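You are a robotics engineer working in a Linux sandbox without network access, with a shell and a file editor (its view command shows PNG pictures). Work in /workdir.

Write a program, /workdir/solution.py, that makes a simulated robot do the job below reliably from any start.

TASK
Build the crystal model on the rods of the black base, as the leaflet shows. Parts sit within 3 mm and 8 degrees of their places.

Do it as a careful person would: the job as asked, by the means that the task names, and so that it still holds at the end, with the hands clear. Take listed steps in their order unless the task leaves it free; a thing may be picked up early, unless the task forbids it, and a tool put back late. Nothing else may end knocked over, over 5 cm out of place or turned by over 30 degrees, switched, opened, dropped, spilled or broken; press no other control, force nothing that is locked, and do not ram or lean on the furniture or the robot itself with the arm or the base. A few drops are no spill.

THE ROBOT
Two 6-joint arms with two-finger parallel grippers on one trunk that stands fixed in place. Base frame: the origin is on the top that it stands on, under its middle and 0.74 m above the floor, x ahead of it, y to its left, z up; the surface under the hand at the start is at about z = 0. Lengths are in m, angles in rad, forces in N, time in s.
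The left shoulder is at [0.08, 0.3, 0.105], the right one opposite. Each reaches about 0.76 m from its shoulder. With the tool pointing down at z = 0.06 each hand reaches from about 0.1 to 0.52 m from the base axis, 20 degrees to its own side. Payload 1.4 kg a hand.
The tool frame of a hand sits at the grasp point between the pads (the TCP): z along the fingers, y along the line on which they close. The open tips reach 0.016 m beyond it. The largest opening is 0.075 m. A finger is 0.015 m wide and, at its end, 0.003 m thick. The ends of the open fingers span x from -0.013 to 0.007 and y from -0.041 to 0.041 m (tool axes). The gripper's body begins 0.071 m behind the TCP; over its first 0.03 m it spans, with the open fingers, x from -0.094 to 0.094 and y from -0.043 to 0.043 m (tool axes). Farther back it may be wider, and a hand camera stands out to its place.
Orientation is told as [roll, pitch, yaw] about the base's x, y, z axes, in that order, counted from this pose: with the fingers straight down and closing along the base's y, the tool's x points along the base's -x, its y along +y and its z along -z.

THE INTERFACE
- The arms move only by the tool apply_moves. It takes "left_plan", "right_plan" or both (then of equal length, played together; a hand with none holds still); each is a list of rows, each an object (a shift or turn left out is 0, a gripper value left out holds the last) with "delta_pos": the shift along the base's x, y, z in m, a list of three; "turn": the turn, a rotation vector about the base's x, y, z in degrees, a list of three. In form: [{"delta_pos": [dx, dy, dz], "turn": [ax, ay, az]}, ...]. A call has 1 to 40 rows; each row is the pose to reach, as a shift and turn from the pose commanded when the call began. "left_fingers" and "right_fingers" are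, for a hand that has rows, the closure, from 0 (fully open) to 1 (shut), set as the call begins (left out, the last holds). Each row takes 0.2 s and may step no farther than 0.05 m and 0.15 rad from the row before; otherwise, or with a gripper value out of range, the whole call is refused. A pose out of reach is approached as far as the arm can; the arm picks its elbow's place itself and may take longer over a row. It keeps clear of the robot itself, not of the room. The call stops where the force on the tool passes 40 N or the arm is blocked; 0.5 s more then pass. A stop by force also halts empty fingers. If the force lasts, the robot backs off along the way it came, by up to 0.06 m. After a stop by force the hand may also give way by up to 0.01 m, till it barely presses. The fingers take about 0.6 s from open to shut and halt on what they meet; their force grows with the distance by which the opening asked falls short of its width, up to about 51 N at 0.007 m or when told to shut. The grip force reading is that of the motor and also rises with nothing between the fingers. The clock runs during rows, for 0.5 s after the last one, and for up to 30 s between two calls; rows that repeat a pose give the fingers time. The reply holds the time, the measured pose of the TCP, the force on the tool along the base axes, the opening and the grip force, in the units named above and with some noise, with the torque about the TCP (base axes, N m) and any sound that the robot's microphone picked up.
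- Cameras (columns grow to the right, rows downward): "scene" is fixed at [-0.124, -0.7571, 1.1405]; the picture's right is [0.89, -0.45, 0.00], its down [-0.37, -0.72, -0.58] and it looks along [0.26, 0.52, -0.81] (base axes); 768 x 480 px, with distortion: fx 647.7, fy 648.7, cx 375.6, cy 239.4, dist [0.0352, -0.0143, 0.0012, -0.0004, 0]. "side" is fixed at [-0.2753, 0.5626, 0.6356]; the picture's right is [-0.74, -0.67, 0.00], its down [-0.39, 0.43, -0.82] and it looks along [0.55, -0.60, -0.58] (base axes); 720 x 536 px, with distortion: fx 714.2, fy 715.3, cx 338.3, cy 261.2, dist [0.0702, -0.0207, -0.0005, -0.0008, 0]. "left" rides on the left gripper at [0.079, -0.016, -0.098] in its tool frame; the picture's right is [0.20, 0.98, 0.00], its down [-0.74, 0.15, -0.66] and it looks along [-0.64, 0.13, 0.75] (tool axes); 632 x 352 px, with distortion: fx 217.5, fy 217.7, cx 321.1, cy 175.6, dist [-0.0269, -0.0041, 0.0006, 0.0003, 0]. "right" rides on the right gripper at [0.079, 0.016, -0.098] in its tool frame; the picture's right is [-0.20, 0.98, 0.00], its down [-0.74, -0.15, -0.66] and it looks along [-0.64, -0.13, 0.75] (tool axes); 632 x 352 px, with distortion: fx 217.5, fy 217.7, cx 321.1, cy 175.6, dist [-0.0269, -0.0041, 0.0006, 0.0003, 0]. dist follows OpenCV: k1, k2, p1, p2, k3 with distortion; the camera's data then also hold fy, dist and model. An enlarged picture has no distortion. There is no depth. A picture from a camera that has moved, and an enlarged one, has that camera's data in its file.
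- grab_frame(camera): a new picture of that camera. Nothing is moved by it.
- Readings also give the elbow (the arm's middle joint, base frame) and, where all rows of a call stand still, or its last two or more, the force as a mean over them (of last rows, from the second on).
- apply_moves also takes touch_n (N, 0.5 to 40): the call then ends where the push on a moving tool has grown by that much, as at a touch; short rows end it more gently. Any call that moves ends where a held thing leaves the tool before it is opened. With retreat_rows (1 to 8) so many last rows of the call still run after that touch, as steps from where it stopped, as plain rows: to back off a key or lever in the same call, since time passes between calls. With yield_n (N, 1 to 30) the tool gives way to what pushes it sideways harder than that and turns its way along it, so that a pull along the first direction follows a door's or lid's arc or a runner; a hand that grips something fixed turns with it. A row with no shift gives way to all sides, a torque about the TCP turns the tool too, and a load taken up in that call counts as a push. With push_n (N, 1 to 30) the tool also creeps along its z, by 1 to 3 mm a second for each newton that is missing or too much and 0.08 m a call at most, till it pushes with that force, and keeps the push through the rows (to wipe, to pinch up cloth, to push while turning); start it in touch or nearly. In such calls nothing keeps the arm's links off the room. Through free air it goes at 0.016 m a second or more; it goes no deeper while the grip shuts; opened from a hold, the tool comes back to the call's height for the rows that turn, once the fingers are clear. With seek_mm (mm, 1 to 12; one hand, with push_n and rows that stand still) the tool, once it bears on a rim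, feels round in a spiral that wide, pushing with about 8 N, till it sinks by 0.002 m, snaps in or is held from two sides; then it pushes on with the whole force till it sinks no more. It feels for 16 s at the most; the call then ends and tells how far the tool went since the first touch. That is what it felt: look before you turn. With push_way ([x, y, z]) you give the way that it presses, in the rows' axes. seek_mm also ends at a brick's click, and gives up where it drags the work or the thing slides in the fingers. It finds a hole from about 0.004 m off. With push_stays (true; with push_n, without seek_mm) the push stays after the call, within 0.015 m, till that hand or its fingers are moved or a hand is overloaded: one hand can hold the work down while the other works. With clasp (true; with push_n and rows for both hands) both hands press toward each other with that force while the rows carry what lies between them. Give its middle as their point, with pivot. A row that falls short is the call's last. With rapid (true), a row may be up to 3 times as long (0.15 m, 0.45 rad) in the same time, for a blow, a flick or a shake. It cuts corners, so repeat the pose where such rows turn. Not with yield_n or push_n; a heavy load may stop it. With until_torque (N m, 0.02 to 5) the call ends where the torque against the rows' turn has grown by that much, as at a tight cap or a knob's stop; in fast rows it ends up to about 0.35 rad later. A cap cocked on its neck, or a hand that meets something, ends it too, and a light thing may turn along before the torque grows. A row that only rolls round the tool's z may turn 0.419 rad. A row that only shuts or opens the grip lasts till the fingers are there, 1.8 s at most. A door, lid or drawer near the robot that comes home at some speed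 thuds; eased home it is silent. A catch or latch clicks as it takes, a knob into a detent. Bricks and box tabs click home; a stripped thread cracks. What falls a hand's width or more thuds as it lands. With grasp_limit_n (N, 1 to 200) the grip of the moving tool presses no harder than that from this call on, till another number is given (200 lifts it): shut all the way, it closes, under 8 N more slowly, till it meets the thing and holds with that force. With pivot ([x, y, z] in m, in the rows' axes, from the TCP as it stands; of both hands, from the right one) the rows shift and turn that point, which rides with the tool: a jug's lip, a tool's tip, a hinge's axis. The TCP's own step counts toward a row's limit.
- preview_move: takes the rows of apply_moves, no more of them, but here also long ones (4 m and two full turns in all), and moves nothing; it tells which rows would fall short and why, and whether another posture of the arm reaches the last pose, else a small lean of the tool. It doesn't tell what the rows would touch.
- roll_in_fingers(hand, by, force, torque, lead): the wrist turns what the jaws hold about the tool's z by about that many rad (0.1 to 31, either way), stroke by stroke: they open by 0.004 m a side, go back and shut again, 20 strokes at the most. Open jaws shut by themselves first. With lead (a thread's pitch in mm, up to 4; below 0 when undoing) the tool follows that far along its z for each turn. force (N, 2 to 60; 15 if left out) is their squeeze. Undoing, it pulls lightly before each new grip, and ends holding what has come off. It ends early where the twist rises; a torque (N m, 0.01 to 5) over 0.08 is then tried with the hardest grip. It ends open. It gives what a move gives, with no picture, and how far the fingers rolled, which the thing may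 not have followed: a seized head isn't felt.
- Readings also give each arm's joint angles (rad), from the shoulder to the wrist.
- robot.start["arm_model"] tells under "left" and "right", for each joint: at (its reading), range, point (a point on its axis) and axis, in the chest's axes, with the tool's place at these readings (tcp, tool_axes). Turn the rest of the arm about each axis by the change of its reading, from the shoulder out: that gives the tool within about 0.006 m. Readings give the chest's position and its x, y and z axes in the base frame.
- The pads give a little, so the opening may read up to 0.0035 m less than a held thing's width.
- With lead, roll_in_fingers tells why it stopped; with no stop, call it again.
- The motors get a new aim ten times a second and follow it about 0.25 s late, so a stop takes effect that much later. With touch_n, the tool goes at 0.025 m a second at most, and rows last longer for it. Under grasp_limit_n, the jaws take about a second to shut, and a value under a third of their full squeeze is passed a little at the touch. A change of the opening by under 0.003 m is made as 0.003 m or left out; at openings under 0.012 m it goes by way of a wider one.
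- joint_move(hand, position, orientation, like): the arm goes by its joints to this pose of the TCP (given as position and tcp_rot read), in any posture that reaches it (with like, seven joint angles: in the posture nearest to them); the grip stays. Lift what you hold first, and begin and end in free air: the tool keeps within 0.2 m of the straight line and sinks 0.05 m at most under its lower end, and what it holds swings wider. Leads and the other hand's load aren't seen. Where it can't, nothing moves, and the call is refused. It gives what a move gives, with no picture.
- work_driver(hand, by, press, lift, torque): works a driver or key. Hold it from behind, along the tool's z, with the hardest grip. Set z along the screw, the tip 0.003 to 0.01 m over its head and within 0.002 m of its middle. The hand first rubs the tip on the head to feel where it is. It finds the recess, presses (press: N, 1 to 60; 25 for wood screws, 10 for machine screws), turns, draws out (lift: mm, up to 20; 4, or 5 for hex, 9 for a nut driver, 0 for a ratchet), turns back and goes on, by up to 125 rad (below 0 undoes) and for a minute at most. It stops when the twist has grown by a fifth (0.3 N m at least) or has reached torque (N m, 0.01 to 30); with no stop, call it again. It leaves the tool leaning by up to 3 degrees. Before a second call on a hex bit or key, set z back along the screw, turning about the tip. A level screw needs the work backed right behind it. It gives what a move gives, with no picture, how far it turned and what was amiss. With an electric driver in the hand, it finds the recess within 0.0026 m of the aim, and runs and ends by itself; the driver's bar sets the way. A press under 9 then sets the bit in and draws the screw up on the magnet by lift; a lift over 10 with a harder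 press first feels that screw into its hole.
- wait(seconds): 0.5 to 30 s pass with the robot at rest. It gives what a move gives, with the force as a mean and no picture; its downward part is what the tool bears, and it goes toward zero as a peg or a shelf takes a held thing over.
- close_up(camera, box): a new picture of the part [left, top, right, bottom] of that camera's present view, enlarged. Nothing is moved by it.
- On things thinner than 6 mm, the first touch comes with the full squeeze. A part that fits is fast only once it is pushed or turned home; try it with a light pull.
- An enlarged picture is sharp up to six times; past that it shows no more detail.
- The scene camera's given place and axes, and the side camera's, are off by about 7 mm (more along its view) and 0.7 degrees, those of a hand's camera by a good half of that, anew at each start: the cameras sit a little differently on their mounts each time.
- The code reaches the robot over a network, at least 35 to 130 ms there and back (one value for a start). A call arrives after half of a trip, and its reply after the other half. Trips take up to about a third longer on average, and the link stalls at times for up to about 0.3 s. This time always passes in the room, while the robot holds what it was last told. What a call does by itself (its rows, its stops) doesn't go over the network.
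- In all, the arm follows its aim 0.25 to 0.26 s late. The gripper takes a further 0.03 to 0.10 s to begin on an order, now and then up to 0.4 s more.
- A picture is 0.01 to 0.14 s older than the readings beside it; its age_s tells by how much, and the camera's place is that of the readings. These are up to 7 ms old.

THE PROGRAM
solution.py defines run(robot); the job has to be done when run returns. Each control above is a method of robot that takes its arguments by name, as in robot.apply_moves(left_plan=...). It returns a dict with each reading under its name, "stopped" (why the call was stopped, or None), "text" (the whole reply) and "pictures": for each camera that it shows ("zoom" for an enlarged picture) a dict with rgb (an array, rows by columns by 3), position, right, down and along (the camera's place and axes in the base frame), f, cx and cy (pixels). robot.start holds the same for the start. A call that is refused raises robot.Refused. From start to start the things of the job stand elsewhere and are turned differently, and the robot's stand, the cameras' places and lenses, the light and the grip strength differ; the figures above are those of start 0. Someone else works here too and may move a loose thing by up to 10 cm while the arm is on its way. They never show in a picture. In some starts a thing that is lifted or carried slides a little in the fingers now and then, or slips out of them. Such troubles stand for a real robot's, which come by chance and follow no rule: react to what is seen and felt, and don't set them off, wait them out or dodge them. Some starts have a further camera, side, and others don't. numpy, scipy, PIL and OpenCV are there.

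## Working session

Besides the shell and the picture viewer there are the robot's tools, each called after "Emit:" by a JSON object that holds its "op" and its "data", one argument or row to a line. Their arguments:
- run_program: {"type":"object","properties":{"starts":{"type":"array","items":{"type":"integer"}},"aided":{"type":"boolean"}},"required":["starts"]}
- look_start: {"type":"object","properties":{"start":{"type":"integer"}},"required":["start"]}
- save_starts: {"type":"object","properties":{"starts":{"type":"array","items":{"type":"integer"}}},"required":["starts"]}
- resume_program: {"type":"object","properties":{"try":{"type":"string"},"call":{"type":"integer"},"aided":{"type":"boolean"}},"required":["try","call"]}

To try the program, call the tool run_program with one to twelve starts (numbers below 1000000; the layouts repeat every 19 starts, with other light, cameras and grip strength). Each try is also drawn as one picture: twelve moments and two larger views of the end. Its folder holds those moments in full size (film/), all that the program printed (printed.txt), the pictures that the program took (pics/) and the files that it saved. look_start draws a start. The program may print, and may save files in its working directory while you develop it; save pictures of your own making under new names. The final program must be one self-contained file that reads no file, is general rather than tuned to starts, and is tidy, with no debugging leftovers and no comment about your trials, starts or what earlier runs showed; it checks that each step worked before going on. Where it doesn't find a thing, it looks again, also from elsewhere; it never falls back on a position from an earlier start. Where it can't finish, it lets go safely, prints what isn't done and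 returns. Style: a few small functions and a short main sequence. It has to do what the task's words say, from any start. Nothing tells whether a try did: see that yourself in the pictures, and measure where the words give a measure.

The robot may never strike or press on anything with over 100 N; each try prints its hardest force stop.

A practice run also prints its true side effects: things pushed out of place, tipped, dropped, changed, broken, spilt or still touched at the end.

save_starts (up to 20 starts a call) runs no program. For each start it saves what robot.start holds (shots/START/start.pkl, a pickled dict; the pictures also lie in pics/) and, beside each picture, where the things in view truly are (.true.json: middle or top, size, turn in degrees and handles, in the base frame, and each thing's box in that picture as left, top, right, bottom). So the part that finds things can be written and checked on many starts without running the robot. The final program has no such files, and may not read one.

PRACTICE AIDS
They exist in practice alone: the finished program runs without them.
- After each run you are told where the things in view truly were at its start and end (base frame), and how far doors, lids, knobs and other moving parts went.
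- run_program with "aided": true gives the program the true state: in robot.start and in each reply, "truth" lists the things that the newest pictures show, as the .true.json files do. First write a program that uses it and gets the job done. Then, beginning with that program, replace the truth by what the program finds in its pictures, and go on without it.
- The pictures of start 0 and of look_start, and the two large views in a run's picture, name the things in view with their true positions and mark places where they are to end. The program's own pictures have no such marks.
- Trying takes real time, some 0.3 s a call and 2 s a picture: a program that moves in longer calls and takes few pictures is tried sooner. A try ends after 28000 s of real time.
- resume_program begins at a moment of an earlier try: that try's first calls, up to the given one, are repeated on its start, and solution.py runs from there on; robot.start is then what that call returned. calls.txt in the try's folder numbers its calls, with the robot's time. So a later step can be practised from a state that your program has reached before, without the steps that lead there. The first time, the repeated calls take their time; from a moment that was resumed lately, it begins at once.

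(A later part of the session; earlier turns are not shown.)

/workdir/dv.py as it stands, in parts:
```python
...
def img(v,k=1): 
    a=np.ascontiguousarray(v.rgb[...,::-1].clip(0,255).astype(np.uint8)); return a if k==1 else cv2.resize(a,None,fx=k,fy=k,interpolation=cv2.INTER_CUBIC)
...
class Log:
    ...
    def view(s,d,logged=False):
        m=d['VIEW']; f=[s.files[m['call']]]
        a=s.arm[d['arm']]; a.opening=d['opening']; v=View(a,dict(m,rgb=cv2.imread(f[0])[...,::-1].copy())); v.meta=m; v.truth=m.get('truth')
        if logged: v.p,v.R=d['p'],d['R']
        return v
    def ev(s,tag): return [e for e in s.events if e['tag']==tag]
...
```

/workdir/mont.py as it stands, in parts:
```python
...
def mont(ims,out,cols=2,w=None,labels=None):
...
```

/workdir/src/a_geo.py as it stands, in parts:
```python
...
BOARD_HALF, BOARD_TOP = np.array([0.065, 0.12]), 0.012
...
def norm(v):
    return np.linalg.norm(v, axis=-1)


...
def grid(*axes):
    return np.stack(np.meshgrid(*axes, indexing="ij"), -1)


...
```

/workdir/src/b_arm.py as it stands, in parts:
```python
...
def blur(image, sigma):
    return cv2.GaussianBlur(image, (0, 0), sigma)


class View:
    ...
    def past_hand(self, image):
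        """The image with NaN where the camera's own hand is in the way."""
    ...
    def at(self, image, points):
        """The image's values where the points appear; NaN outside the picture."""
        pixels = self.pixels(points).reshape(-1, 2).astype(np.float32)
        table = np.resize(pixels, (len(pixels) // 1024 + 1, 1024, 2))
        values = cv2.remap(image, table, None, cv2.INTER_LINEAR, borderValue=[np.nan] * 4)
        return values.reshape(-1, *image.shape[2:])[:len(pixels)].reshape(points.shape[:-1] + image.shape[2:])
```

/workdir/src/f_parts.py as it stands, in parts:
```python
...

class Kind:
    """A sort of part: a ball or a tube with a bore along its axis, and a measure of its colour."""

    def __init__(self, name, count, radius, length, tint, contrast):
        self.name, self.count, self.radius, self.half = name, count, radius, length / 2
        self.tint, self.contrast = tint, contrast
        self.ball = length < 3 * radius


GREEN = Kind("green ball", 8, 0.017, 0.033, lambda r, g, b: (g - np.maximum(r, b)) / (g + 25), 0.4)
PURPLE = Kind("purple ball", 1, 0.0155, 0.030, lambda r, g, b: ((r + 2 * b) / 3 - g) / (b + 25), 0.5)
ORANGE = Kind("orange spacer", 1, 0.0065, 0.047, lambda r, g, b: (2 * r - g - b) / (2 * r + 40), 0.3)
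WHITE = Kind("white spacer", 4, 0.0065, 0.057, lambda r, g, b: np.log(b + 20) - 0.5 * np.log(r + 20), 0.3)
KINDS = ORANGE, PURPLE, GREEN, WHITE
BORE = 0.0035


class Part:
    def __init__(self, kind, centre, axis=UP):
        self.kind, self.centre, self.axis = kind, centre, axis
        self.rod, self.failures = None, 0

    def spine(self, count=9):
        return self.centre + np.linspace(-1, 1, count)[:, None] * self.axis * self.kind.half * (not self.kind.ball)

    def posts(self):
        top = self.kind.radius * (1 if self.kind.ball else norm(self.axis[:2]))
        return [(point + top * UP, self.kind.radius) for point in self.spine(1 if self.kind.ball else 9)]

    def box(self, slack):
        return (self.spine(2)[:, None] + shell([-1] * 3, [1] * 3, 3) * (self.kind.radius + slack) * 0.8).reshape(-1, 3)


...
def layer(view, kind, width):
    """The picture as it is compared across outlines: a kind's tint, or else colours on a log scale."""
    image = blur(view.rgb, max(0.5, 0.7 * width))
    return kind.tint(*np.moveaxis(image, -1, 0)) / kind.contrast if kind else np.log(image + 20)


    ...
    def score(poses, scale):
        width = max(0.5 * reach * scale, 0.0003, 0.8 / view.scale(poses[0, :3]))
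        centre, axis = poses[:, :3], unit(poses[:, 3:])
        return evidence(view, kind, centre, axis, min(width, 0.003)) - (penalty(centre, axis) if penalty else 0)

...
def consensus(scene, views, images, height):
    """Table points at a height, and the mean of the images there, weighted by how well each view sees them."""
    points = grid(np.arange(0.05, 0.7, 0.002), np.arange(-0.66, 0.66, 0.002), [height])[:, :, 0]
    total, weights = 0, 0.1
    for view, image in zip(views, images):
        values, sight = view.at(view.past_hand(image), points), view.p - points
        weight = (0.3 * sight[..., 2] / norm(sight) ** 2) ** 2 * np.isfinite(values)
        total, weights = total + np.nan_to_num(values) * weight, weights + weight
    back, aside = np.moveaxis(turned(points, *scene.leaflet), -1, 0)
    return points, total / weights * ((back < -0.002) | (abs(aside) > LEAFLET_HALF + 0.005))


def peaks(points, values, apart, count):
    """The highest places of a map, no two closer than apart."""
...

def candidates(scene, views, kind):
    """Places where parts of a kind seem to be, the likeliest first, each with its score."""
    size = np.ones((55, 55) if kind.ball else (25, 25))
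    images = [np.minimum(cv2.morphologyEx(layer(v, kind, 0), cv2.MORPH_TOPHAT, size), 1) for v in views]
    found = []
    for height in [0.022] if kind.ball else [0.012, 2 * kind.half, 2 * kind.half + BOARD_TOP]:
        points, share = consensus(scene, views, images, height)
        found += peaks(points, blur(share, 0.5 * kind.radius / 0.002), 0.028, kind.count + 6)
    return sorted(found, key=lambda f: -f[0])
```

View /workdir/start0/pics/000_scene.png

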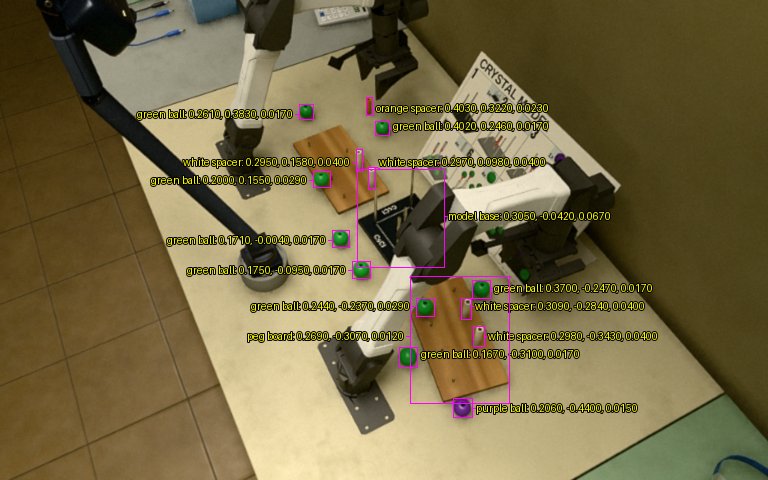

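```bash
cd /workdir && cat mont.py && cat old/t1.py && python3 old/t1.py | head -150; ls runs/008_start19 runs/008_start19/pics | head -60
```

```text
import cv2,sys,numpy as np,os
def mont(ims,out,cols=2,w=None,labels=None):
    ims=[cv2.imread(i) if isinstance(i,str) else i for i in ims]
    if w: ims=[cv2.resize(i,(w,int(i.shape[0]*w/i.shape[1])),interpolation=cv2.INTER_AREA) for i in ims]
    H=max(i.shape[0] for i in ims);W=max(i.shape[1] for i in ims)
    rows=(len(ims)+cols-1)//cols
    M=np.zeros((rows*H,cols*W,3),np.uint8)
    for k,i in enumerate(ims):
        if i.ndim==2: i=cv2.cvtColor(i,cv2.COLOR_GRAY2BGR)
        y,x=k//cols*H,k%cols*W
        M[y:y+i.shape[0],x:x+i.shape[1]]=i
        if labels: cv2.putText(M,str(labels[k]),(x+4,y+16),0,0.5,(0,255,255),1)
    cv2.imwrite(out,M)
if __name__=='__main__':
    cols=int(sys.argv[1]); w=int(sys.argv[2]) or None; f=sys.argv[3:]
    mont(f,'v/a.png',cols,w,[os.path.basename(x)[:-4] for x in f])
import pickle,json,numpy as np,cv2,glob
for i in range(19):
    s=pickle.load(open(f'shots/{i}/start.pkl','rb'))
    th={}
    for f in glob.glob(f'shots/{i}/pics/*.true.json'):
        for t in json.load(open(f))['things']:
            th[(t['name'],tuple(t['centre']))]=t
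    print('START',i,list(s['pictures']),{c:(p['rgb'].shape,p['f'],np.round(p['position'],2).tolist()) for c,p in s['pictures'].items() if c in('scene','side')}, s['left_position'],s['right_position'], s['chest position'])
    for k in sorted(th):
        t=th[k]; print('   ',t['name'],t['centre'],t['size'],t['yaw'],t['tilt'], {a:b for a,b in t.items() if a not in('name','centre','size','yaw','tilt','box','foot_top_z')})
START 0 ['scene', 'right', 'left', 'side'] {'scene': ((480, 768, 3), 647.7, [-0.12, -0.76, 1.14]), 'side': ((536, 720, 3), 714.2, [-0.28, 0.56, 0.64])} [0.3959, 0.2954, 0.1173] [0.3971, -0.2964, 0.1189] [0.0001, -0.0001, 0.1049]
    green ball [0.167, -0.31, 0.017] [0.036, 0.034, 0.033] -74.0 97 {}
    green ball [0.171, -0.004, 0.017] [0.036, 0.034, 0.033] 170.0 0 {}
    green ball [0.175, -0.095, 0.017] [0.036, 0.034, 0.033] 71.0 0 {}
    green ball [0.2, 0.155, 0.029] [0.036, 0.034, 0.033] -145.0 0 {}
    green ball [0.244, -0.237, 0.029] [0.036, 0.034, 0.033] 56.0 0 {}
    green ball [0.261, 0.383, 0.017] [0.036, 0.034, 0.033] -167.0 0 {}
    green ball [0.37, -0.247, 0.017] [0.036, 0.034, 0.033] 132.0 0 {}
    green ball [0.402, 0.246, 0.017] [0.036, 0.034, 0.033] -105.0 0 {}
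    model base [0.305, -0.042, 0.067] [0.15, 0.15, 0.133] -86.0 0 {}
    orange spacer [0.403, 0.322, 0.023] [0.013, 0.013, 0.047] -121.0 0 {}
    peg board [0.269, -0.307, 0.012] [0.24, 0.13, 0.024] -100.0 0 {}
    purple ball [0.206, -0.44, 0.015] [0.033, 0.031, 0.03] 60.0 0 {}
    white spacer [0.295, 0.158, 0.04] [0.013, 0.013, 0.057] -88.0 0 {}
    white spacer [0.297, 0.098, 0.04] [0.013, 0.013, 0.057] -88.0 0 {}
    white spacer [0.298, -0.343, 0.04] [0.013, 0.013, 0.057] -100.0 0 {}
    white spacer [0.309, -0.284, 0.04] [0.013, 0.013, 0.057] -100.0 0 {}
START 1 ['scene', 'right', 'left', 'side'] {'scene': ((480, 768, 3), 647.7, [-0.03, 0.64, 1.2]), 'side': ((536, 720, 3), 750.8, [0.08, 0.06, 1.06])} [0.397, 0.2958, 0.1128] [0.398, -0.2953, 0.119] [0.0001, -0.0, 0.1051]
    green ball [0.279, -0.208, 0.017] [0.036, 0.034, 0.033] 97.0 0 {}
    green ball [0.284, 0.091, 0.017] [0.036, 0.034, 0.033] 104.0 0 {}
    green ball [0.312, -0.088, 0.017] [0.036, 0.034, 0.033] 28.0 0 {}
    green ball [0.364, -0.363, 0.017] [0.036, 0.034, 0.033] 43.0 0 {}
    green ball [0.366, 0.382, 0.029] [0.036, 0.034, 0.033] 8.0 0 {}
    green ball [0.449, -0.42, 0.017] [0.036, 0.034, 0.033] -168.0 111 {}
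    green ball [0.455, 0.359, 0.017] [0.036, 0.034, 0.033] 37.0 112 {}
    green ball [0.505, 0.212, 0.017] [0.036, 0.034, 0.033] 107.0 0 {}
    model base [0.441, 0.005, 0.067] [0.15, 0.15, 0.133] -100.0 0 {}
    orange spacer [0.252, 0.286, 0.006] [0.013, 0.013, 0.047] -88.0 90 {}
    peg board [0.344, 0.295, 0.012] [0.24, 0.13, 0.024] -100.0 0 {}
    purple ball [0.396, -0.199, 0.027] [0.033, 0.031, 0.03] 18.0 2 {}
    white spacer [0.363, 0.2, 0.04] [0.013, 0.013, 0.057] -100.0 0 {}
    white spacer [0.373, 0.259, 0.04] [0.013, 0.013, 0.057] -100.0 0 {}
    white spacer [0.48, -0.255, 0.04] [0.013, 0.013, 0.057] -93.0 0 {}
    white spacer [0.483, -0.195, 0.04] [0.013, 0.013, 0.057] -93.0 0 {}
START 2 ['scene', 'right', 'left', 'side'] {'scene': ((480, 768, 3), 647.7, [-0.45, -1.06, 1.01]), 'side': ((536, 720, 3), 750.8, [0.05, -0.11, 0.97])} [0.3973, 0.2949, 0.1241] [0.3955, -0.2948, 0.1254] [-0.0, 0.0002, 0.105]
    green ball [0.275, 0.173, 0.017] [0.036, 0.034, 0.033] 38.0 0 {}
    green ball [0.288, -0.191, 0.017] [0.036, 0.034, 0.033] -141.0 0 {}
    green ball [0.293, 0.247, 0.017] [0.036, 0.034, 0.033] -155.0 0 {}
    green ball [0.318, 0.328, 0.017] [0.036, 0.034, 0.033] 93.0 180 {}
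    green ball [0.361, 0.167, 0.017] [0.036, 0.034, 0.033] 110.0 69 {}
    green ball [0.48, -0.05, 0.017] [0.036, 0.034, 0.033] -11.0 0 {}
    green ball [0.483, -0.209, 0.017] [0.036, 0.034, 0.033] 56.0 0 {}
    green ball [0.501, -0.126, 0.017] [0.036, 0.034, 0.033] 170.0 0 {}
    model base [0.324, 0.048, 0.067] [0.15, 0.15, 0.133] 178.0 0 {}
    orange spacer [0.404, 0.423, 0.023] [0.013, 0.013, 0.047] 158.0 0 {}
    peg board [0.439, 0.267, 0.012] [0.24, 0.13, 0.024] -87.0 0 {}
    purple ball [0.494, 0.031, 0.015] [0.033, 0.031, 0.03] 138.0 0 {}
    white spacer [0.434, -0.18, 0.04] [0.013, 0.013, 0.057] -88.0 0 {}
    white spacer [0.436, -0.24, 0.04] [0.013, 0.013, 0.057] -88.0 0 {}
    white spacer [0.475, 0.239, 0.04] [0.013, 0.013, 0.057] -87.0 0 {}
    white spacer [0.479, 0.179, 0.04] [0.013, 0.013, 0.057] -87.0 0 {}
START 3 ['scene', 'right', 'left', 'side'] {'scene': ((480, 768, 3), 647.7, [0.44, 1.09, 1.01]), 'side': ((536, 720, 3), 750.8, [0.11, -0.41, 0.86])} [0.2139, 0.5146, 0.1124] [0.3973, -0.2956, 0.1192] [-0.0, -0.0, 0.1049]
    green ball [0.285, -0.206, 0.017] [0.036, 0.034, 0.033] -176.0 0 {}
    green ball [0.286, 0.125, 0.017] [0.036, 0.034, 0.033] 73.0 0 {}
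    green ball [0.317, 0.363, 0.017] [0.036, 0.034, 0.033] -5.0 0 {}
    green ball [0.342, 0.549, 0.017] [0.036, 0.034, 0.033] -64.0 0 {}
    green ball [0.345, -0.272, 0.017] [0.036, 0.034, 0.033] 168.0 0 {}
    green ball [0.412, -0.103, 0.029] [0.036, 0.034, 0.033] -138.0 0 {}
    green ball [0.414, 0.301, 0.029] [0.036, 0.034, 0.033] -17.0 0 {}
    green ball [0.525, 0.418, 0.017] [0.036, 0.034, 0.033] -95.0 0 {}
    model base [0.414, 0.116, 0.067] [0.15, 0.15, 0.133] -88.0 0 {}
    orange spacer [0.284, 0.458, 0.023] [0.013, 0.013, 0.047] 0.0 0 {}
    peg board [0.449, -0.109, 0.012] [0.24, 0.13, 0.024] -85.0 0 {}
    purple ball [0.575, -0.169, 0.015] [0.033, 0.031, 0.03] 23.0 180 {}
    white spacer [0.459, 0.387, 0.04] [0.013, 0.013, 0.057] -89.0 0 {}
    white spacer [0.46, 0.327, 0.04] [0.013, 0.013, 0.057] -89.0 0 {}
    white spacer [0.481, -0.075, 0.04] [0.013, 0.013, 0.057] -85.0 0 {}
    white spacer [0.487, -0.135, 0.04] [0.013, 0.013, 0.057] -85.0 0 {}
START 4 ['scene', 'right', 'left', 'side'] {'scene': ((480, 768, 3), 486.2, [0.56, 0.59, 0.9]), 'side': ((536, 720, 3), 737.9, [0.02, 0.01, 1.03])} [0.2168, 0.5145, 0.1112] [0.3965, -0.2953, 0.1191] [-0.0, 0.0002, 0.105]
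    green ball [0.232, 0.031, 0.017] [0.036, 0.034, 0.033] -170.0 0 {}
    green ball [0.251, -0.141, 0.017] [0.036, 0.034, 0.033] -89.0 111 {}
    green ball [0.262, 0.24, 0.017] [0.036, 0.034, 0.033] 65.0 0 {}
    green ball [0.313, -0.289, 0.017] [0.036, 0.034, 0.033] -170.0 0 {}
    green ball [0.324, 0.519, 0.017] [0.036, 0.034, 0.033] -168.0 0 {}
    green ball [0.426, 0.447, 0.029] [0.036, 0.034, 0.033] 91.0 0 {}
    green ball [0.441, 0.014, 0.017] [0.036, 0.034, 0.033] -91.0 0 {}
    green ball [0.443, 0.385, 0.029] [0.036, 0.034, 0.033] 39.0 0 {}
    model base [0.353, 0.126, 0.067] [0.15, 0.15, 0.133] -90.0 0 {}
    orange spacer [0.228, 0.463, 0.023] [0.013, 0.013, 0.047] 28.0 0 {}
    peg board [0.355, -0.12, 0.012] [0.24, 0.13, 0.024] -90.0 0 {}
    purple ball [0.394, -0.27, 0.016] [0.033, 0.031, 0.03] 64.0 54 {}
    white spacer [0.39, -0.15, 0.04] [0.013, 0.013, 0.057] -90.0 0 {}
    white spacer [0.39, -0.09, 0.04] [0.013, 0.013, 0.057] -90.0 0 {}
    white spacer [0.433, 0.331, 0.04] [0.013, 0.013, 0.057] -82.0 0 {}
    white spacer [0.441, 0.272, 0.04] [0.013, 0.013, 0.057] -82.0 0 {}
START 5 ['scene', 'right', 'left', 'side'] {'scene': ((480, 768, 3), 647.7, [-0.37, -0.81, 0.78]), 'side': ((536, 720, 3), 750.8, [0.06, -0.01, 1.05])} [0.3965, 0.2954, 0.1126] [0.3978, -0.2962, 0.1188] [-0.0, 0.0, 0.105]
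    green ball [0.272, 0.326, 0.017] [0.036, 0.034, 0.033] -144.0 0 {}
    green ball [0.276, -0.345, 0.017] [0.036, 0.034, 0.033] -40.0 0 {}
    green ball [0.279, -0.277, 0.017] [0.036, 0.034, 0.033] 23.0 0 {}
    green ball [0.282, -0.032, 0.017] [0.036, 0.034, 0.033] 100.0 0 {}
    green ball [0.356, 0.125, 0.017] [0.036, 0.034, 0.033] 4.0 97 {}
    green ball [0.396, 0.455, 0.017] [0.036, 0.034, 0.033] 110.0 180 {}
    green ball [0.504, 0.231, 0.017] [0.036, 0.034, 0.033] 107.0 0 {}
    green ball [0.507, -0.257, 0.017] [0.036, 0.034, 0.033] 174.0 0 {}
    model base [0.4, 0.022, 0.067] [0.15, 0.15, 0.133] -94.0 0 {}
    orange spacer [0.484, 0.131, 0.023] [0.013, 0.013, 0.047] 38.0 0 {}
    peg board [0.384, 0.276, 0.012] [0.24, 0.13, 0.024] -91.0 0 {}
    purple ball [0.411, -0.368, 0.015] [0.033, 0.031, 0.03] 56.0 0 {}
    white spacer [0.401, -0.234, 0.04] [0.013, 0.013, 0.057] -93.0 0 {}
    white spacer [0.404, -0.174, 0.04] [0.013, 0.013, 0.057] -93.0 0 {}
    white spacer [0.417, 0.185, 0.04] [0.013, 0.013, 0.057] -91.0 0 {}
    white spacer [0.419, 0.245, 0.04] [0.013, 0.013, 0.057] -91.0 0 {}
START 6 ['scene', 'right', 'left', 'side'] {'scene': ((480, 768, 3), 623.4, [-0.06, -0.38, 0.83]), 'side': ((536, 720, 3), 750.8, [-0.07, 0.12, 1.37])} [0.3975, 0.2947, 0.1127] [0.3989, -0.2954, 0.1191] [-0.0002, 0.0001, 0.1051]
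    green ball [0.231, 0.062, 0.017] [0.036, 0.034, 0.033] 89.0 0 {}
    green ball [0.242, 0.225, 0.017] [0.036, 0.034, 0.033] -144.0 0 {}
    green ball [0.254, 0.366, 0.017] [0.036, 0.034, 0.033] 158.0 0 {}
    green ball [0.28, -0.173, 0.017] [0.036, 0.034, 0.033] -16.0 0 {}
    green ball [0.374, 0.518, 0.017] [0.036, 0.034, 0.033] -9.0 0 {}
    green ball [0.386, -0.021, 0.029] [0.036, 0.034, 0.033] 158.0 0 {}
    green ball [0.475, 0.419, 0.017] [0.036, 0.034, 0.033] -19.0 0 {}
    green ball [0.494, -0.158, 0.017] [0.036, 0.034, 0.033] -179.0 69 {}
    model base [0.375, 0.151, 0.067] [0.15, 0.15, 0.133] -87.0 0 {}
    orange spacer [0.438, 0.327, 0.023] [0.013, 0.013, 0.047] 142.0 0 {}
    peg board [0.355, 0.37, 0.012] [0.24, 0.13, 0.024] -90.0 0 {}
    purple ball [0.319, -0.29, 0.015] [0.033, 0.031, 0.03] -162.0 0 {}
    white spacer [0.39, 0.28, 0.04] [0.013, 0.013, 0.057] -90.0 0 {}
    white spacer [0.39, 0.34, 0.04] [0.013, 0.013, 0.057] -90.0 0 {}
    white spacer [0.403, -0.143, 0.04] [0.013, 0.013, 0.057] -93.0 0 {}
    white spacer [0.407, -0.084, 0.04] [0.013, 0.013, 0.057] -93.0 0 {}
START 7 ['scene', 'right', 'left', 'side'] {'scene': ((480, 768, 3), 569.3, [-0.32, 0.5, 0.69]), 'side': ((536, 720, 3), 735.8, [-0.14, -0.17, 1.03])} [0.398, 0.295, 0.1105] [0.3964, -0.2962, 0.1218] [0.0, -0.0002, 0.1049]
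    green ball [0.126, -0.04, 0.017] [0.036, 0.034, 0.033] -61.0 0 {}
    green ball [0.144, -0.402, 0.017] [0.036, 0.034, 0.033] 13.0 0 {}
    green ball [0.158, 0.337, 0.017] [0.036, 0.034, 0.033] 77.0 0 {}
    green ball [0.164, -0.171, 0.017] [0.036, 0.034, 0.033] 77.0 0 {}
    green ball [0.19, 0.161, 0.017] [0.036, 0.034, 0.033] -144.0 0 {}
    green ball [0.294, 0.325, 0.029] [0.036, 0.034, 0.033] 65.0 0 {}
    green ball [0.34, -0.171, 0.017] [0.036, 0.034, 0.033] 28.0 0 {}
    green ball [0.365, -0.278, 0.017] [0.036, 0.034, 0.033] -102.0 0 {}
    model base [0.256, -0.033, 0.067] [0.15, 0.15, 0.133] -86.0 0 {}
    orange spacer [0.367, -0.001, 0.023] [0.013, 0.013, 0.047] -26.0 0 {}
    peg board [0.272, 0.242, 0.012] [0.24, 0.13, 0.024] -84.0 0 {}
    purple ball [0.321, -0.466, 0.016] [0.033, 0.031, 0.03] -167.0 97 {}
    white spacer [0.29, -0.3, 0.04] [0.013, 0.013, 0.057] -90.0 0 {}
    white spacer [0.29, -0.24, 0.04] [0.013, 0.013, 0.057] -90.0 0 {}
    white spacer [0.31, 0.217, 0.04] [0.013, 0.013, 0.057] -84.0 0 {}
    white spacer [0.317, 0.157, 0.04] [0.013, 0.013, 0.057] -84.0 0 {}
START 8 ['scene', 'right', 'left', 'side'] {'scene': ((480, 768, 3), 620.8, [0.62, 0.45, 0.88]), 'side': ((536, 720, 3), 750.8, [0.05, -0.02, 1.0])} [0.3967, 0.2956, 0.113] [0.3974, -0.2952, 0.1195] [0.0001, -0.0001, 0.105]
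    green ball [0.272, -0.168, 0.017] [0.036, 0.034, 0.033] -100.0 0 {}
    green ball [0.282, 0.122, 0.017] [0.036, 0.034, 0.033] 11.0 0 {}
    green ball [0.286, -0.022, 0.017] [0.036, 0.034, 0.033] -175.0 0 {}
    green ball [0.296, 0.305, 0.017] [0.036, 0.034, 0.033] 57.0 0 {}
    green ball [0.306, -0.195, 0.017] [0.036, 0.034, 0.033] -40.0 69 {}
    green ball [0.354, 0.099, 0.029] [0.036, 0.034, 0.033] 60.0 0 {}
    green ball [0.477, 0.232, 0.029] [0.036, 0.034, 0.033] 90.0 0 {}
    green ball [0.523, -0.281, 0.017] [0.036, 0.034, 0.033] 101.0 97 {}
    model base [0.44, -0.035, 0.067] [0.15, 0.15, 0.133] -92.0 0 {}
    orange spacer [0.364, 0.351, 0.023] [0.013, 0.013, 0.047] 10.0 0 {}
    peg board [0.405, -0.27, 0.012] [0.24, 0.13, 0.024] -90.0 0 {}
    purple ball [0.495, -0.384, 0.015] [0.033, 0.031, 0.03] -5.0 0 {}
    white spacer [0.44, -0.3, 0.04] [0.013, 0.013, 0.057] -90.0 0 {}
runs/008_start19:
calls.txt
film
film.png
log.pkl
out.txt
pics
printed.txt
solution.py

runs/008_start19/pics:
000_left.json
000_left.png
000_right.json
000_right.png
000_scene.json
000_scene.png
000_side.json
000_side.png
005_zoom.json
005_zoom.png
009_left.json
009_left.png
010_zoom.json
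010_zoom.png
013_left.json
013_left.png
014_zoom.json
014_zoom.png
017_left.json
017_left.png
018_zoom.json
018_zoom.png
021_left.json
021_left.png
022_zoom.json
022_zoom.png
024_left.json
024_left.png
025_zoom.json
025_zoom.png
028_left.json
028_left.png
029_zoom.json
029_zoom.png
031_left.json
031_left.png
032_zoom.json
032_zoom.png
037_right.json
037_right.png
038_zoom.json
038_zoom.png
041_right.json
041_right.png
042_zoom.json
042_zoom.png
045_right.json
045_right.png
046_zoom.jsonTraceback (most recent call last):
  File "/workdir/old/t1.py", line 10, in <module>
    t=th[k]; print('   ',t['name'],t['centre'],t['size'],t['yaw'],t['tilt'], {a:b for a,b in t.items() if a not in('name','centre','size','yaw','tilt','box','foot_top_z')})
             ~~~~~^^^^^^^^^^^^^^^^^^^^^^^^^^^^^^^^^^^^^^^^^^^^^^^^^^^^^^^^^^^^^^^^^^^^^^^^^^^^^^^^^^^^^^^^^^^^^^^^^^^^^^^^^^^^^^^^^^^^^^^^^^^^^^^^^^^^^^^^^^^^^^^^^^^^^^^^^^
BrokenPipeError: [Errno 32] Broken pipe
```

```bash
cd /workdir && python3 - <<'E'
from mont import mont
import glob
mont([f'shots/{i}/pics/000_scene.png' for i in range(19)],'v/a.png',5,320,list(range(19)))
E
cat runs/008_start19/out.txt; cat runs/008_start19/printed.txt | head
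```

```text
[5 15s cpu3 real19] base [ 0.2995 -0.0168 -0.      0.      0.      0.0829]
[49 107s cpu18 real142] base [ 0.3207 -0.0449  0.      0.      0.      0.0414] (array([-0.2,  0.9, -1. , -3.1, -0.7, -2. ]), array([-5.1,  0.1,  3.1, -1.9, -0.9,  6.6])) (array([-2.3,  0.6, -0.5, -0.8,  0.2, -4.5]), array([-3.8,  2.2,  5.1, -8.8,  0.1,  1.1]))
[49 107s cpu18 real143] leaflet [ 0.436  -0.0959  0.045 ]
[74 140s cpu20 real194] end
```

View /workdir/v/a.png

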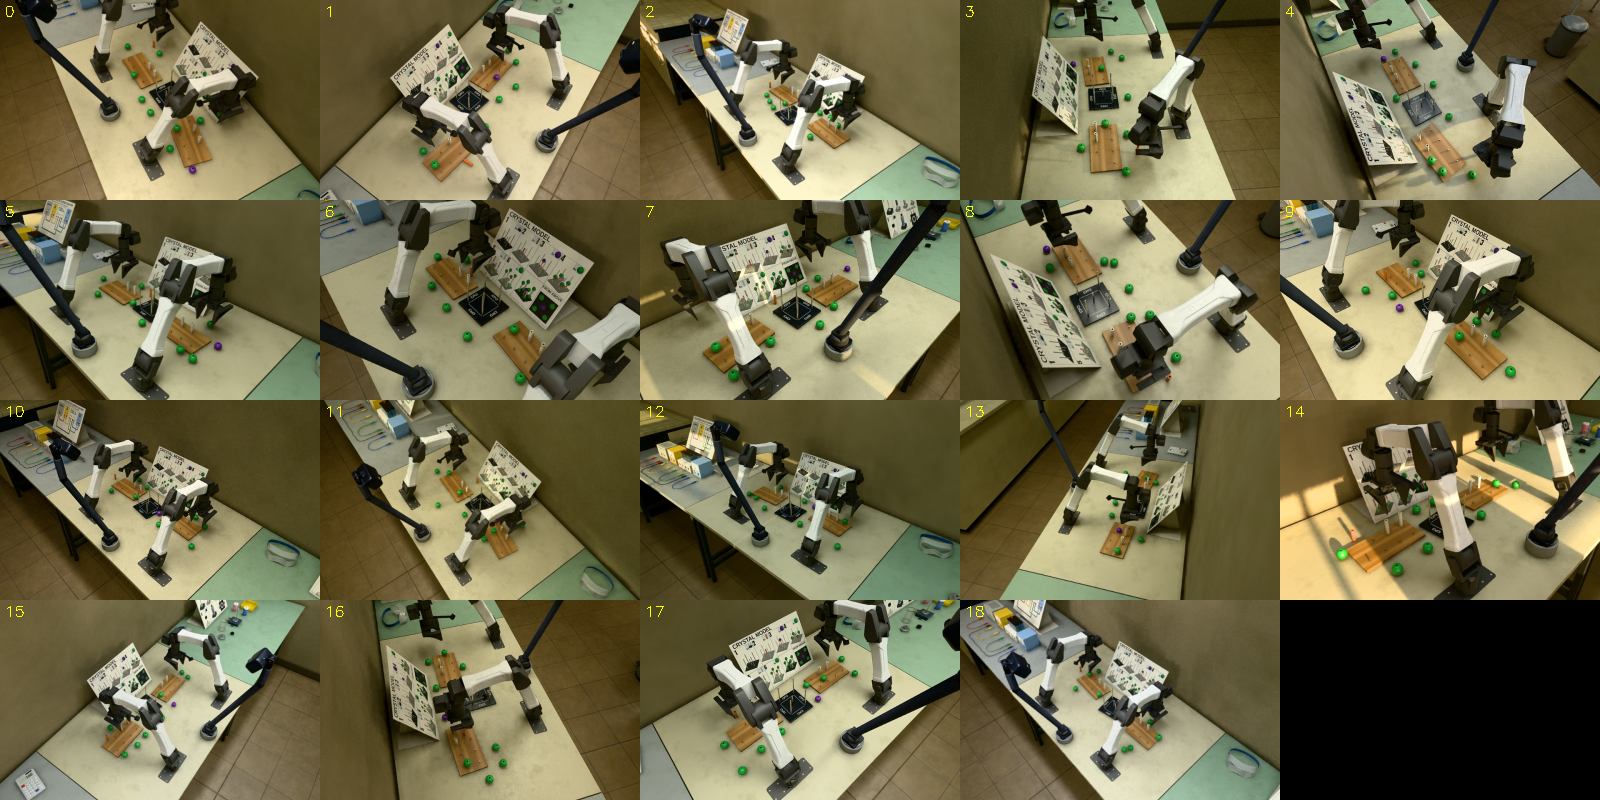

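```bash
cd /workdir && cat > t1.py <<'E'
from dv import *
for n in (19,20,21,22,23,26):
    L=Log(f'008_start{n}'); cal=[L.view(d) for d in L.ev('cal')[0]['views']]; sv=[L.view(d) for d in L.ev('survey')[0]['views']]
    S=L.scene; tb=[t for t in L.truth0 if t['name']=='model base'][0]; off=np.r_[S.base[:2]-tb['centre'][:2],0]
    for a in S.arms:
        vs=[v for v in cal if v.arm is a]
        P=grid(np.arange(0.1,0.55,0.01),np.arange(-0.55,0.55,0.01),[0.]).reshape(-1,3)
        c=np.vstack([v.at(v.past_hand(v.rgb),P) for v in vs]); c=c[np.isfinite(c[:,0])]; c=c[c.mean(1)>np.median(c.mean(1))]
        ref=np.median(c/c[:,1:2],0); print(n,a.name,'table',ref,np.median(c[:,1]), 'spread',np.percentile(c/c[:,1:2],[15,85],axis=0)[:,[0,2]].ravel())
        for name in 'green ball','purple ball','orange spacer','white spacer':
            cs=[]
            for t in L.truth0:
                if t['name']!=name: continue
                for v in sv+cal:
                    if v.arm is a:
                        x=v.at(v.past_hand(v.rgb),(np.array(t['centre'])+off)[None])[0]
                        if np.isfinite(x[0]) and norm(v.p-t['centre'])<0.42: cs.append(x/ref)
            if cs: print('     ',name,len(cs),np.median(cs,0).round(0))
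E
python3 t1.py
```

```text
19 left table [1.0563 1.     0.7384] 180.64989 spread [1.0431 0.7151 1.063  0.8207]
      green ball 26 [ 33. 148.  63.]
      orange spacer 4 [121.  71.   9.]
      white spacer 13 [137. 128. 125.]
19 right table [1.0325 1.     0.7588] 154.85693 spread [1.0217 0.7392 1.0406 0.8095]
      green ball 27 [ 16. 114.  37.]
      purple ball 3 [31. 11. 30.]
      white spacer 19 [125. 105.  97.]
20 left table [1.0549 1.     0.7351] 146.63106 spread [1.0466 0.715  1.0627 0.7607]
      green ball 22 [ 21. 115.  45.]
      purple ball 3 [ 66.  18. 128.]
      orange spacer 4 [167.  93.  32.]
      white spacer 16 [110. 103. 100.]
20 right table [1.0491 1.     0.7732] 166.22382 spread [1.043  0.7558 1.0543 0.7888]
      green ball 18 [ 15. 123.  50.]
      purple ball 3 [ 82.  31. 154.]
      white spacer 10 [119. 111. 101.]
21 left table [0.958  1.     0.8268] 203.05392 spread [0.9517 0.8155 0.9649 0.8502]
      green ball 30 [ 31. 150.  72.]
      purple ball 7 [130.  81. 218.]
      orange spacer 2 [173. 173. 174.]
      white spacer 10 [177. 166. 168.]
21 right table [0.999  1.     0.8113] 189.78458 spread [0.9916 0.7972 1.0075 0.8238]
      green ball 30 [ 36. 152.  73.]
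      purple ball 4 [ 97.  46. 175.]
      white spacer 7 [171. 158. 153.]
22 left table [1.0096 1.     0.7753] 160.15964 spread [0.9996 0.7557 1.0184 0.7964]
      green ball 29 [ 23. 115.  48.]
      orange spacer 2 [88. 45.  5.]
      white spacer 14 [102.  99.  94.]
22 right table [1.0339 1.     0.7577] 152.57748 spread [1.0261 0.7442 1.0399 0.7803]
      green ball 20 [ 19. 111.  47.]
      purple ball 1 [ 58.  16. 110.]
      white spacer 7 [118. 115. 110.]
23 left table [1.0468 1.     0.7879] 195.02371 spread [1.0391 0.7707 1.0526 0.8155]
      green ball 27 [ 37. 149.  75.]
      orange spacer 1 [117.  72.  28.]
      white spacer 14 [147. 139. 137.]
23 right table [0.9761 1.     0.8164] 187.75803 spread [0.9663 0.8002 0.9819 0.8538]
      green ball 23 [ 21. 139.  58.]
      purple ball 2 [ 91.  32. 171.]
      white spacer 15 [162. 157. 163.]
26 left table [0.9998 1.     0.8342] 169.52502 spread [0.9883 0.8036 1.0124 0.9126]
      green ball 24 [ 22. 133.  63.]
      orange spacer 7 [149.  77.   4.]
      white spacer 9 [120. 109.  99.]
26 right table [1.016  1.     0.8327] 156.34535 spread [1.0036 0.8053 1.03   0.9155]
      green ball 29 [ 28. 121.  57.]
      purple ball 3 [103.  82. 166.]
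      orange spacer 7 [112.  58.   8.]
      white spacer 14 [122. 115. 108.]
```

```bash
cd /workdir && cat > t2.py <<'E'
from dv import *
ims=[]
for n in (20,26):
    L=Log(f'008_start{n}'); sv=[L.view(d) for d in L.ev('survey')[0]['views']]
    ims+=[img(v) for v in sv[1:12:2]]
mont(ims,'v/a.png',3)
E
python3 t2.py
```

```text
(no output)
```

View /workdir/v/a.png

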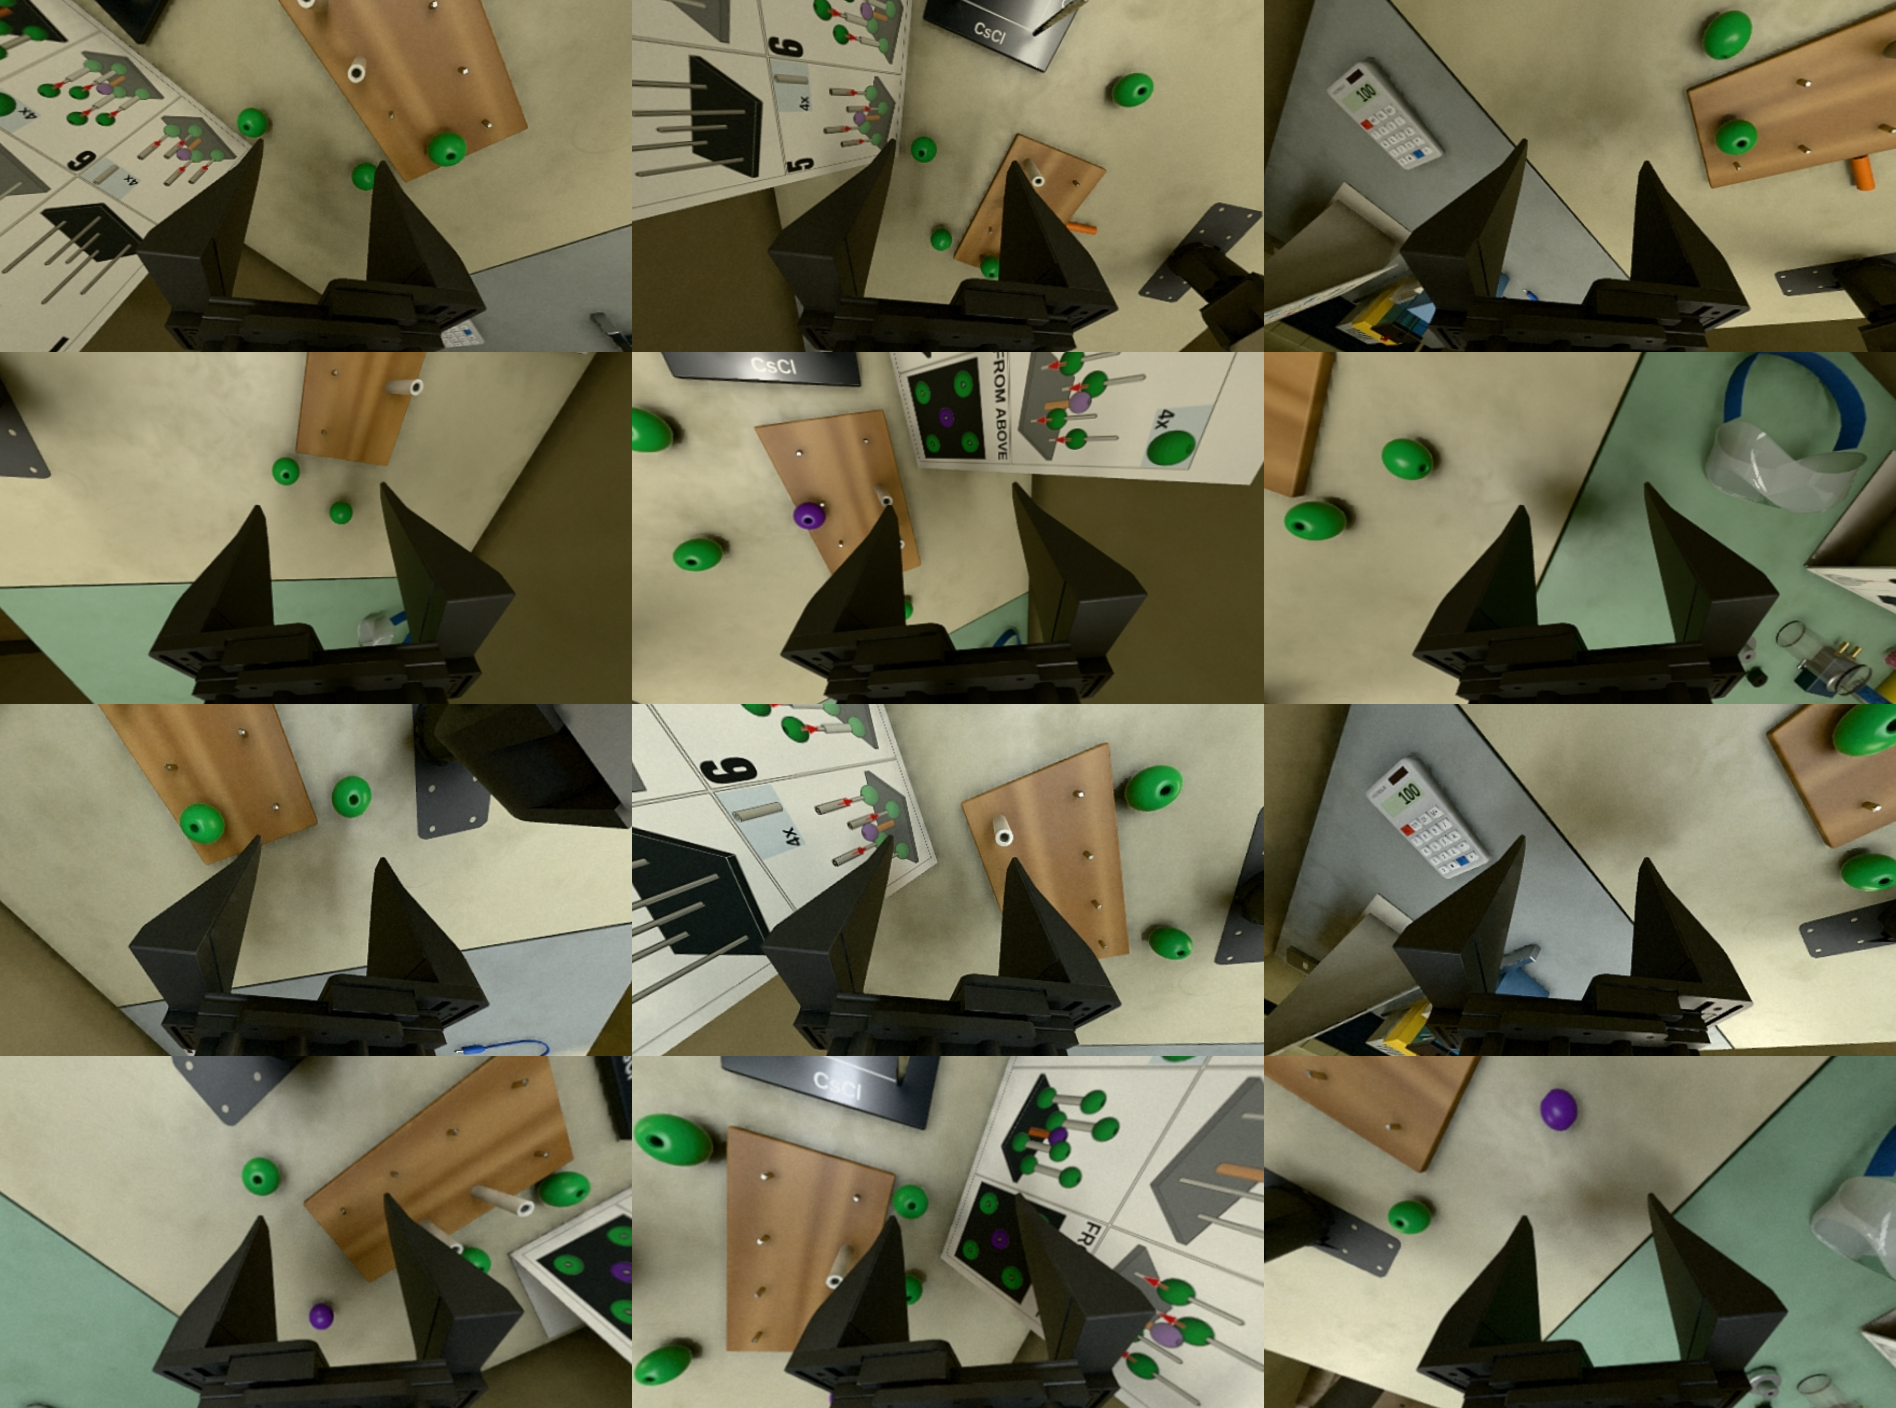

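```bash
cd /workdir && python3 - <<'E'
import re
s=open('src/f_parts.py').read()
a=s.index('class Kind'); b=s.index('class Part')
s=s[:a]+'''class Kind:
    """A sort of part: a ball or a tube with a bore along its axis. Its tint passes `least` only on it."""

    def __init__(self, name, count, radius, length, tint, least):
        self.name, self.count, self.radius, self.half = name, count, radius, length / 2
        self.tint, self.least = tint, least
        self.ball = length < 3 * radius
        self.grip = 0 if self.ball else self.half - 0.014


GREEN = Kind("green ball", 8, 0.017, 0.033, lambda r, g, b: 2.5 * (g - np.maximum(r, b)) / (g + 25), 0.55)
PURPLE = Kind("purple ball", 1, 0.0155, 0.030, lambda r, g, b: 2 * ((r + 2 * b) / 3 - g) / (b + 25), 0.25)
ORANGE = Kind("orange spacer", 1, 0.0065, 0.047, lambda r, g, b: 3.3 * (2 * r - g - b) / (2 * r + 40), 1.35)
WHITE = Kind("white spacer", 4, 0.0065, 0.057, lambda r, g, b: 3.3 * np.log((b + 20) / np.sqrt(r + 20)), None)
KINDS = ORANGE, PURPLE, GREEN, WHITE
BORE = 0.0035


'''+s[b:]
s=s.replace("kind.tint(*np.moveaxis(image, -1, 0)) / kind.contrast if kind","kind.tint(*np.moveaxis(image, -1, 0)) if kind")
a=s.index('def candidates')
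s=s[:a]+'''def likeness(view, kind):
    """0 to 1 for each pixel: a small patch of the kind's colour or, for white, a dark hole in a light ring."""
    if kind is WHITE:
        light = view.rgb.min(2)
        holes = cv2.morphologyEx(light, cv2.MORPH_BLACKHAT, np.ones((11, 11))) / np.percentile(light, 80)
        return np.clip(2 * holes - 0.4, 0, 1)
    tint = layer(view, kind, 0)
    patches = cv2.morphologyEx(tint, cv2.MORPH_TOPHAT, np.ones((55, 55) if kind.ball else (25, 25)))
    return np.clip(2 * np.minimum(tint - kind.least, patches - 0.1), 0, 1)


def candidates(scene, views, kind):
    """Places where parts of a kind seem to be, the likeliest first, each with its score."""
    images, found = [likeness(view, kind) for view in views], []
    tops = [2 * kind.half, 2 * kind.half + BOARD_TOP]
    for height in [0.022] if kind.ball else tops if kind is WHITE else [0.012, 0.04]:
        points, share = consensus(scene, views, images, height)
        found += peaks(points, blur(share, 200 * kind.radius), 0.028, kind.count + 4)
    return sorted(found, key=lambda f: -f[0])
'''
s=s.replace("np.arange(0.05, 0.7, 0.002), np.arange(-0.66, 0.66, 0.002)","np.arange(0.05, 0.68, 0.002), np.arange(-0.62, 0.62, 0.002)")
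open('src/f_parts.py','w').write(s)
E
cat > t3.py <<'E'
from dv import *
for n in (19,20,21,22,23,26):
    L=Log(f'008_start{n}'); cal=[L.view(d) for d in L.ev('cal')[0]['views']]; sv=[L.view(d) for d in L.ev('survey')[0]['views']]
    S=L.scene; tb=[t for t in L.truth0 if t['name']=='model base'][0]; off=np.r_[S.base[:2]-tb['centre'][:2],0]
    for k in KINDS:
        T=np.array([t['centre'] for t in L.truth0 if t['name']==k.name])+off
        t0=time.time(); c=candidates(S,cal+sv,k); out=[]; seen=[]
        for sc,p in c:
            if any(norm(p[:2]-s[:2])<0.025 for s in seen): continue
            seen.append(p); d=norm(T[:,:2]-p[:2]).min()
            out.append(f'{sc:.2f}'+(f'({d*1000:.0f})' if d<0.02 else f'X{p[0]:.2f},{p[1]:.2f}'))
        print(n,k.name,len(T),' '.join(out[:k.count+3]),f'{time.time()-t0:.1f}s')
E
python3 t3.py
```

```text
19 orange spacer 1 0.83(3) 0.34X0.35,-0.21 0.21X0.35,-0.24 0.21X0.39,0.31 0.8s
19 purple ball 1 0.83(14) 0.05X0.19,-0.46 0.04X0.20,-0.41 0.03(14) 0.5s
19 green ball 8 0.92(1) 0.91(3) 0.91(10) 0.91(2) 0.90(4) 0.89(13) 0.89(4) 0.88(10) 0.19X0.23,0.18 0.15X0.19,-0.33 0.15X0.17,-0.28 0.5s
19 white spacer 4 0.50X0.34,-0.44 0.44(2) 0.43X0.20,-0.59 0.42X0.15,-0.59 0.41(2) 0.39X0.34,-0.41 0.39X0.12,-0.59 1.0s
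20 orange spacer 1 0.64(12) 0.58(17) 0.26X0.50,-0.19 0.24X0.50,-0.12 0.7s
20 purple ball 1 0.91(3) 0.18X0.42,-0.22 0.05X0.39,-0.23 0.05X0.39,-0.17 0.4s
20 green ball 8 0.92(3) 0.92(1) 0.91(1) 0.91(3) 0.90(7) 0.90(3) 0.88(3) 0.87(5) 0.18X0.45,0.34 0.14X0.38,-0.39 0.13X0.43,-0.40 0.4s
20 white spacer 4 0.54(4) 0.48X0.25,-0.56 0.47X0.30,-0.55 0.47X0.22,-0.56 0.46X0.65,0.26 0.45X0.43,-0.57 0.45X0.11,0.19 0.9s
21 orange spacer 1 0.55(20) 0.53X0.39,0.40 0.19X0.39,0.47 0.14(17) 0.7s
21 purple ball 1 0.88(8) 0.15X0.47,0.03 0.09X0.47,0.06 0.08X0.52,0.04 0.4s
21 green ball 8 0.91(2) 0.91(4) 0.91(12) 0.90(6) 0.90(5) 0.90(9) 0.89(7) 0.86(6) 0.23X0.46,-0.04 0.22X0.48,-0.11 0.19X0.48,-0.17 0.4s
21 white spacer 4 0.61X0.41,0.41 0.45X0.39,0.39 0.42(5) 0.40X0.21,0.60 0.40X0.19,-0.56 0.39X0.23,-0.55 0.38(13) 0.9s
22 orange spacer 1 0.82(5) 0.58X0.28,0.44 0.40X0.47,0.01 0.31X0.37,0.52 0.7s
22 purple ball 1 0.84(1) 0.17X0.55,-0.15 0.08X0.54,-0.17 0.03X0.59,-0.19 0.4s
22 green ball 8 0.93(1) 0.92(4) 0.92(2) 0.91(1) 0.91(2) 0.90(3) 0.89(7) 0.88(3) 0.23X0.50,0.40 0.22X0.34,-0.25 0.20X0.42,-0.12 0.4s
22 white spacer 4 0.50X0.23,-0.49 0.47X0.28,0.43 0.45(7) 0.44X0.28,-0.49 0.43X0.64,0.35 0.43X0.14,-0.18 0.37X0.12,-0.26 0.9s
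23 orange spacer 1 0.78(6) 0.37X0.24,0.43 0.24X0.41,-0.01 0.15X0.41,0.46 0.7s
23 purple ball 1 0.77(7) 0.13X0.37,-0.27 0.10X0.40,-0.24 0.06X0.23,0.47 0.4s
23 green ball 8 0.92(4) 0.90(4) 0.90(1) 0.88(4) 0.87(3) 0.87(6) 0.86(3) 0.85(7) 0.23X0.64,-0.07 0.19X0.32,0.50 0.19X0.47,0.01 0.4s
23 white spacer 4 0.44X0.15,-0.24 0.39X0.23,0.45 0.39(5) 0.38X0.62,0.38 0.38X0.25,-0.49 0.37X0.28,-0.48 0.36X0.20,-0.43 0.9s
26 orange spacer 1 0.89(3) 0.17X0.34,0.02 0.15X0.30,-0.16 0.14X0.26,-0.19 0.7s
26 purple ball 1 0.88(1) 0.10X0.30,-0.44 0.04X0.29,-0.47 0.03X0.33,-0.44 0.4s
26 green ball 8 0.92(4) 0.89(4) 0.89(3) 0.88(3) 0.87(5) 0.87(16) 0.86(15) 0.85(2) 0.29X0.51,-0.24 0.19X0.35,-0.25 0.18X0.53,-0.24 0.4s
26 white spacer 4 0.49(4) 0.48X0.10,0.55 0.47X0.13,0.55 0.47X0.07,0.55 0.46X0.16,0.55 0.43X0.11,0.42 0.42X0.30,-0.02 0.9s
```

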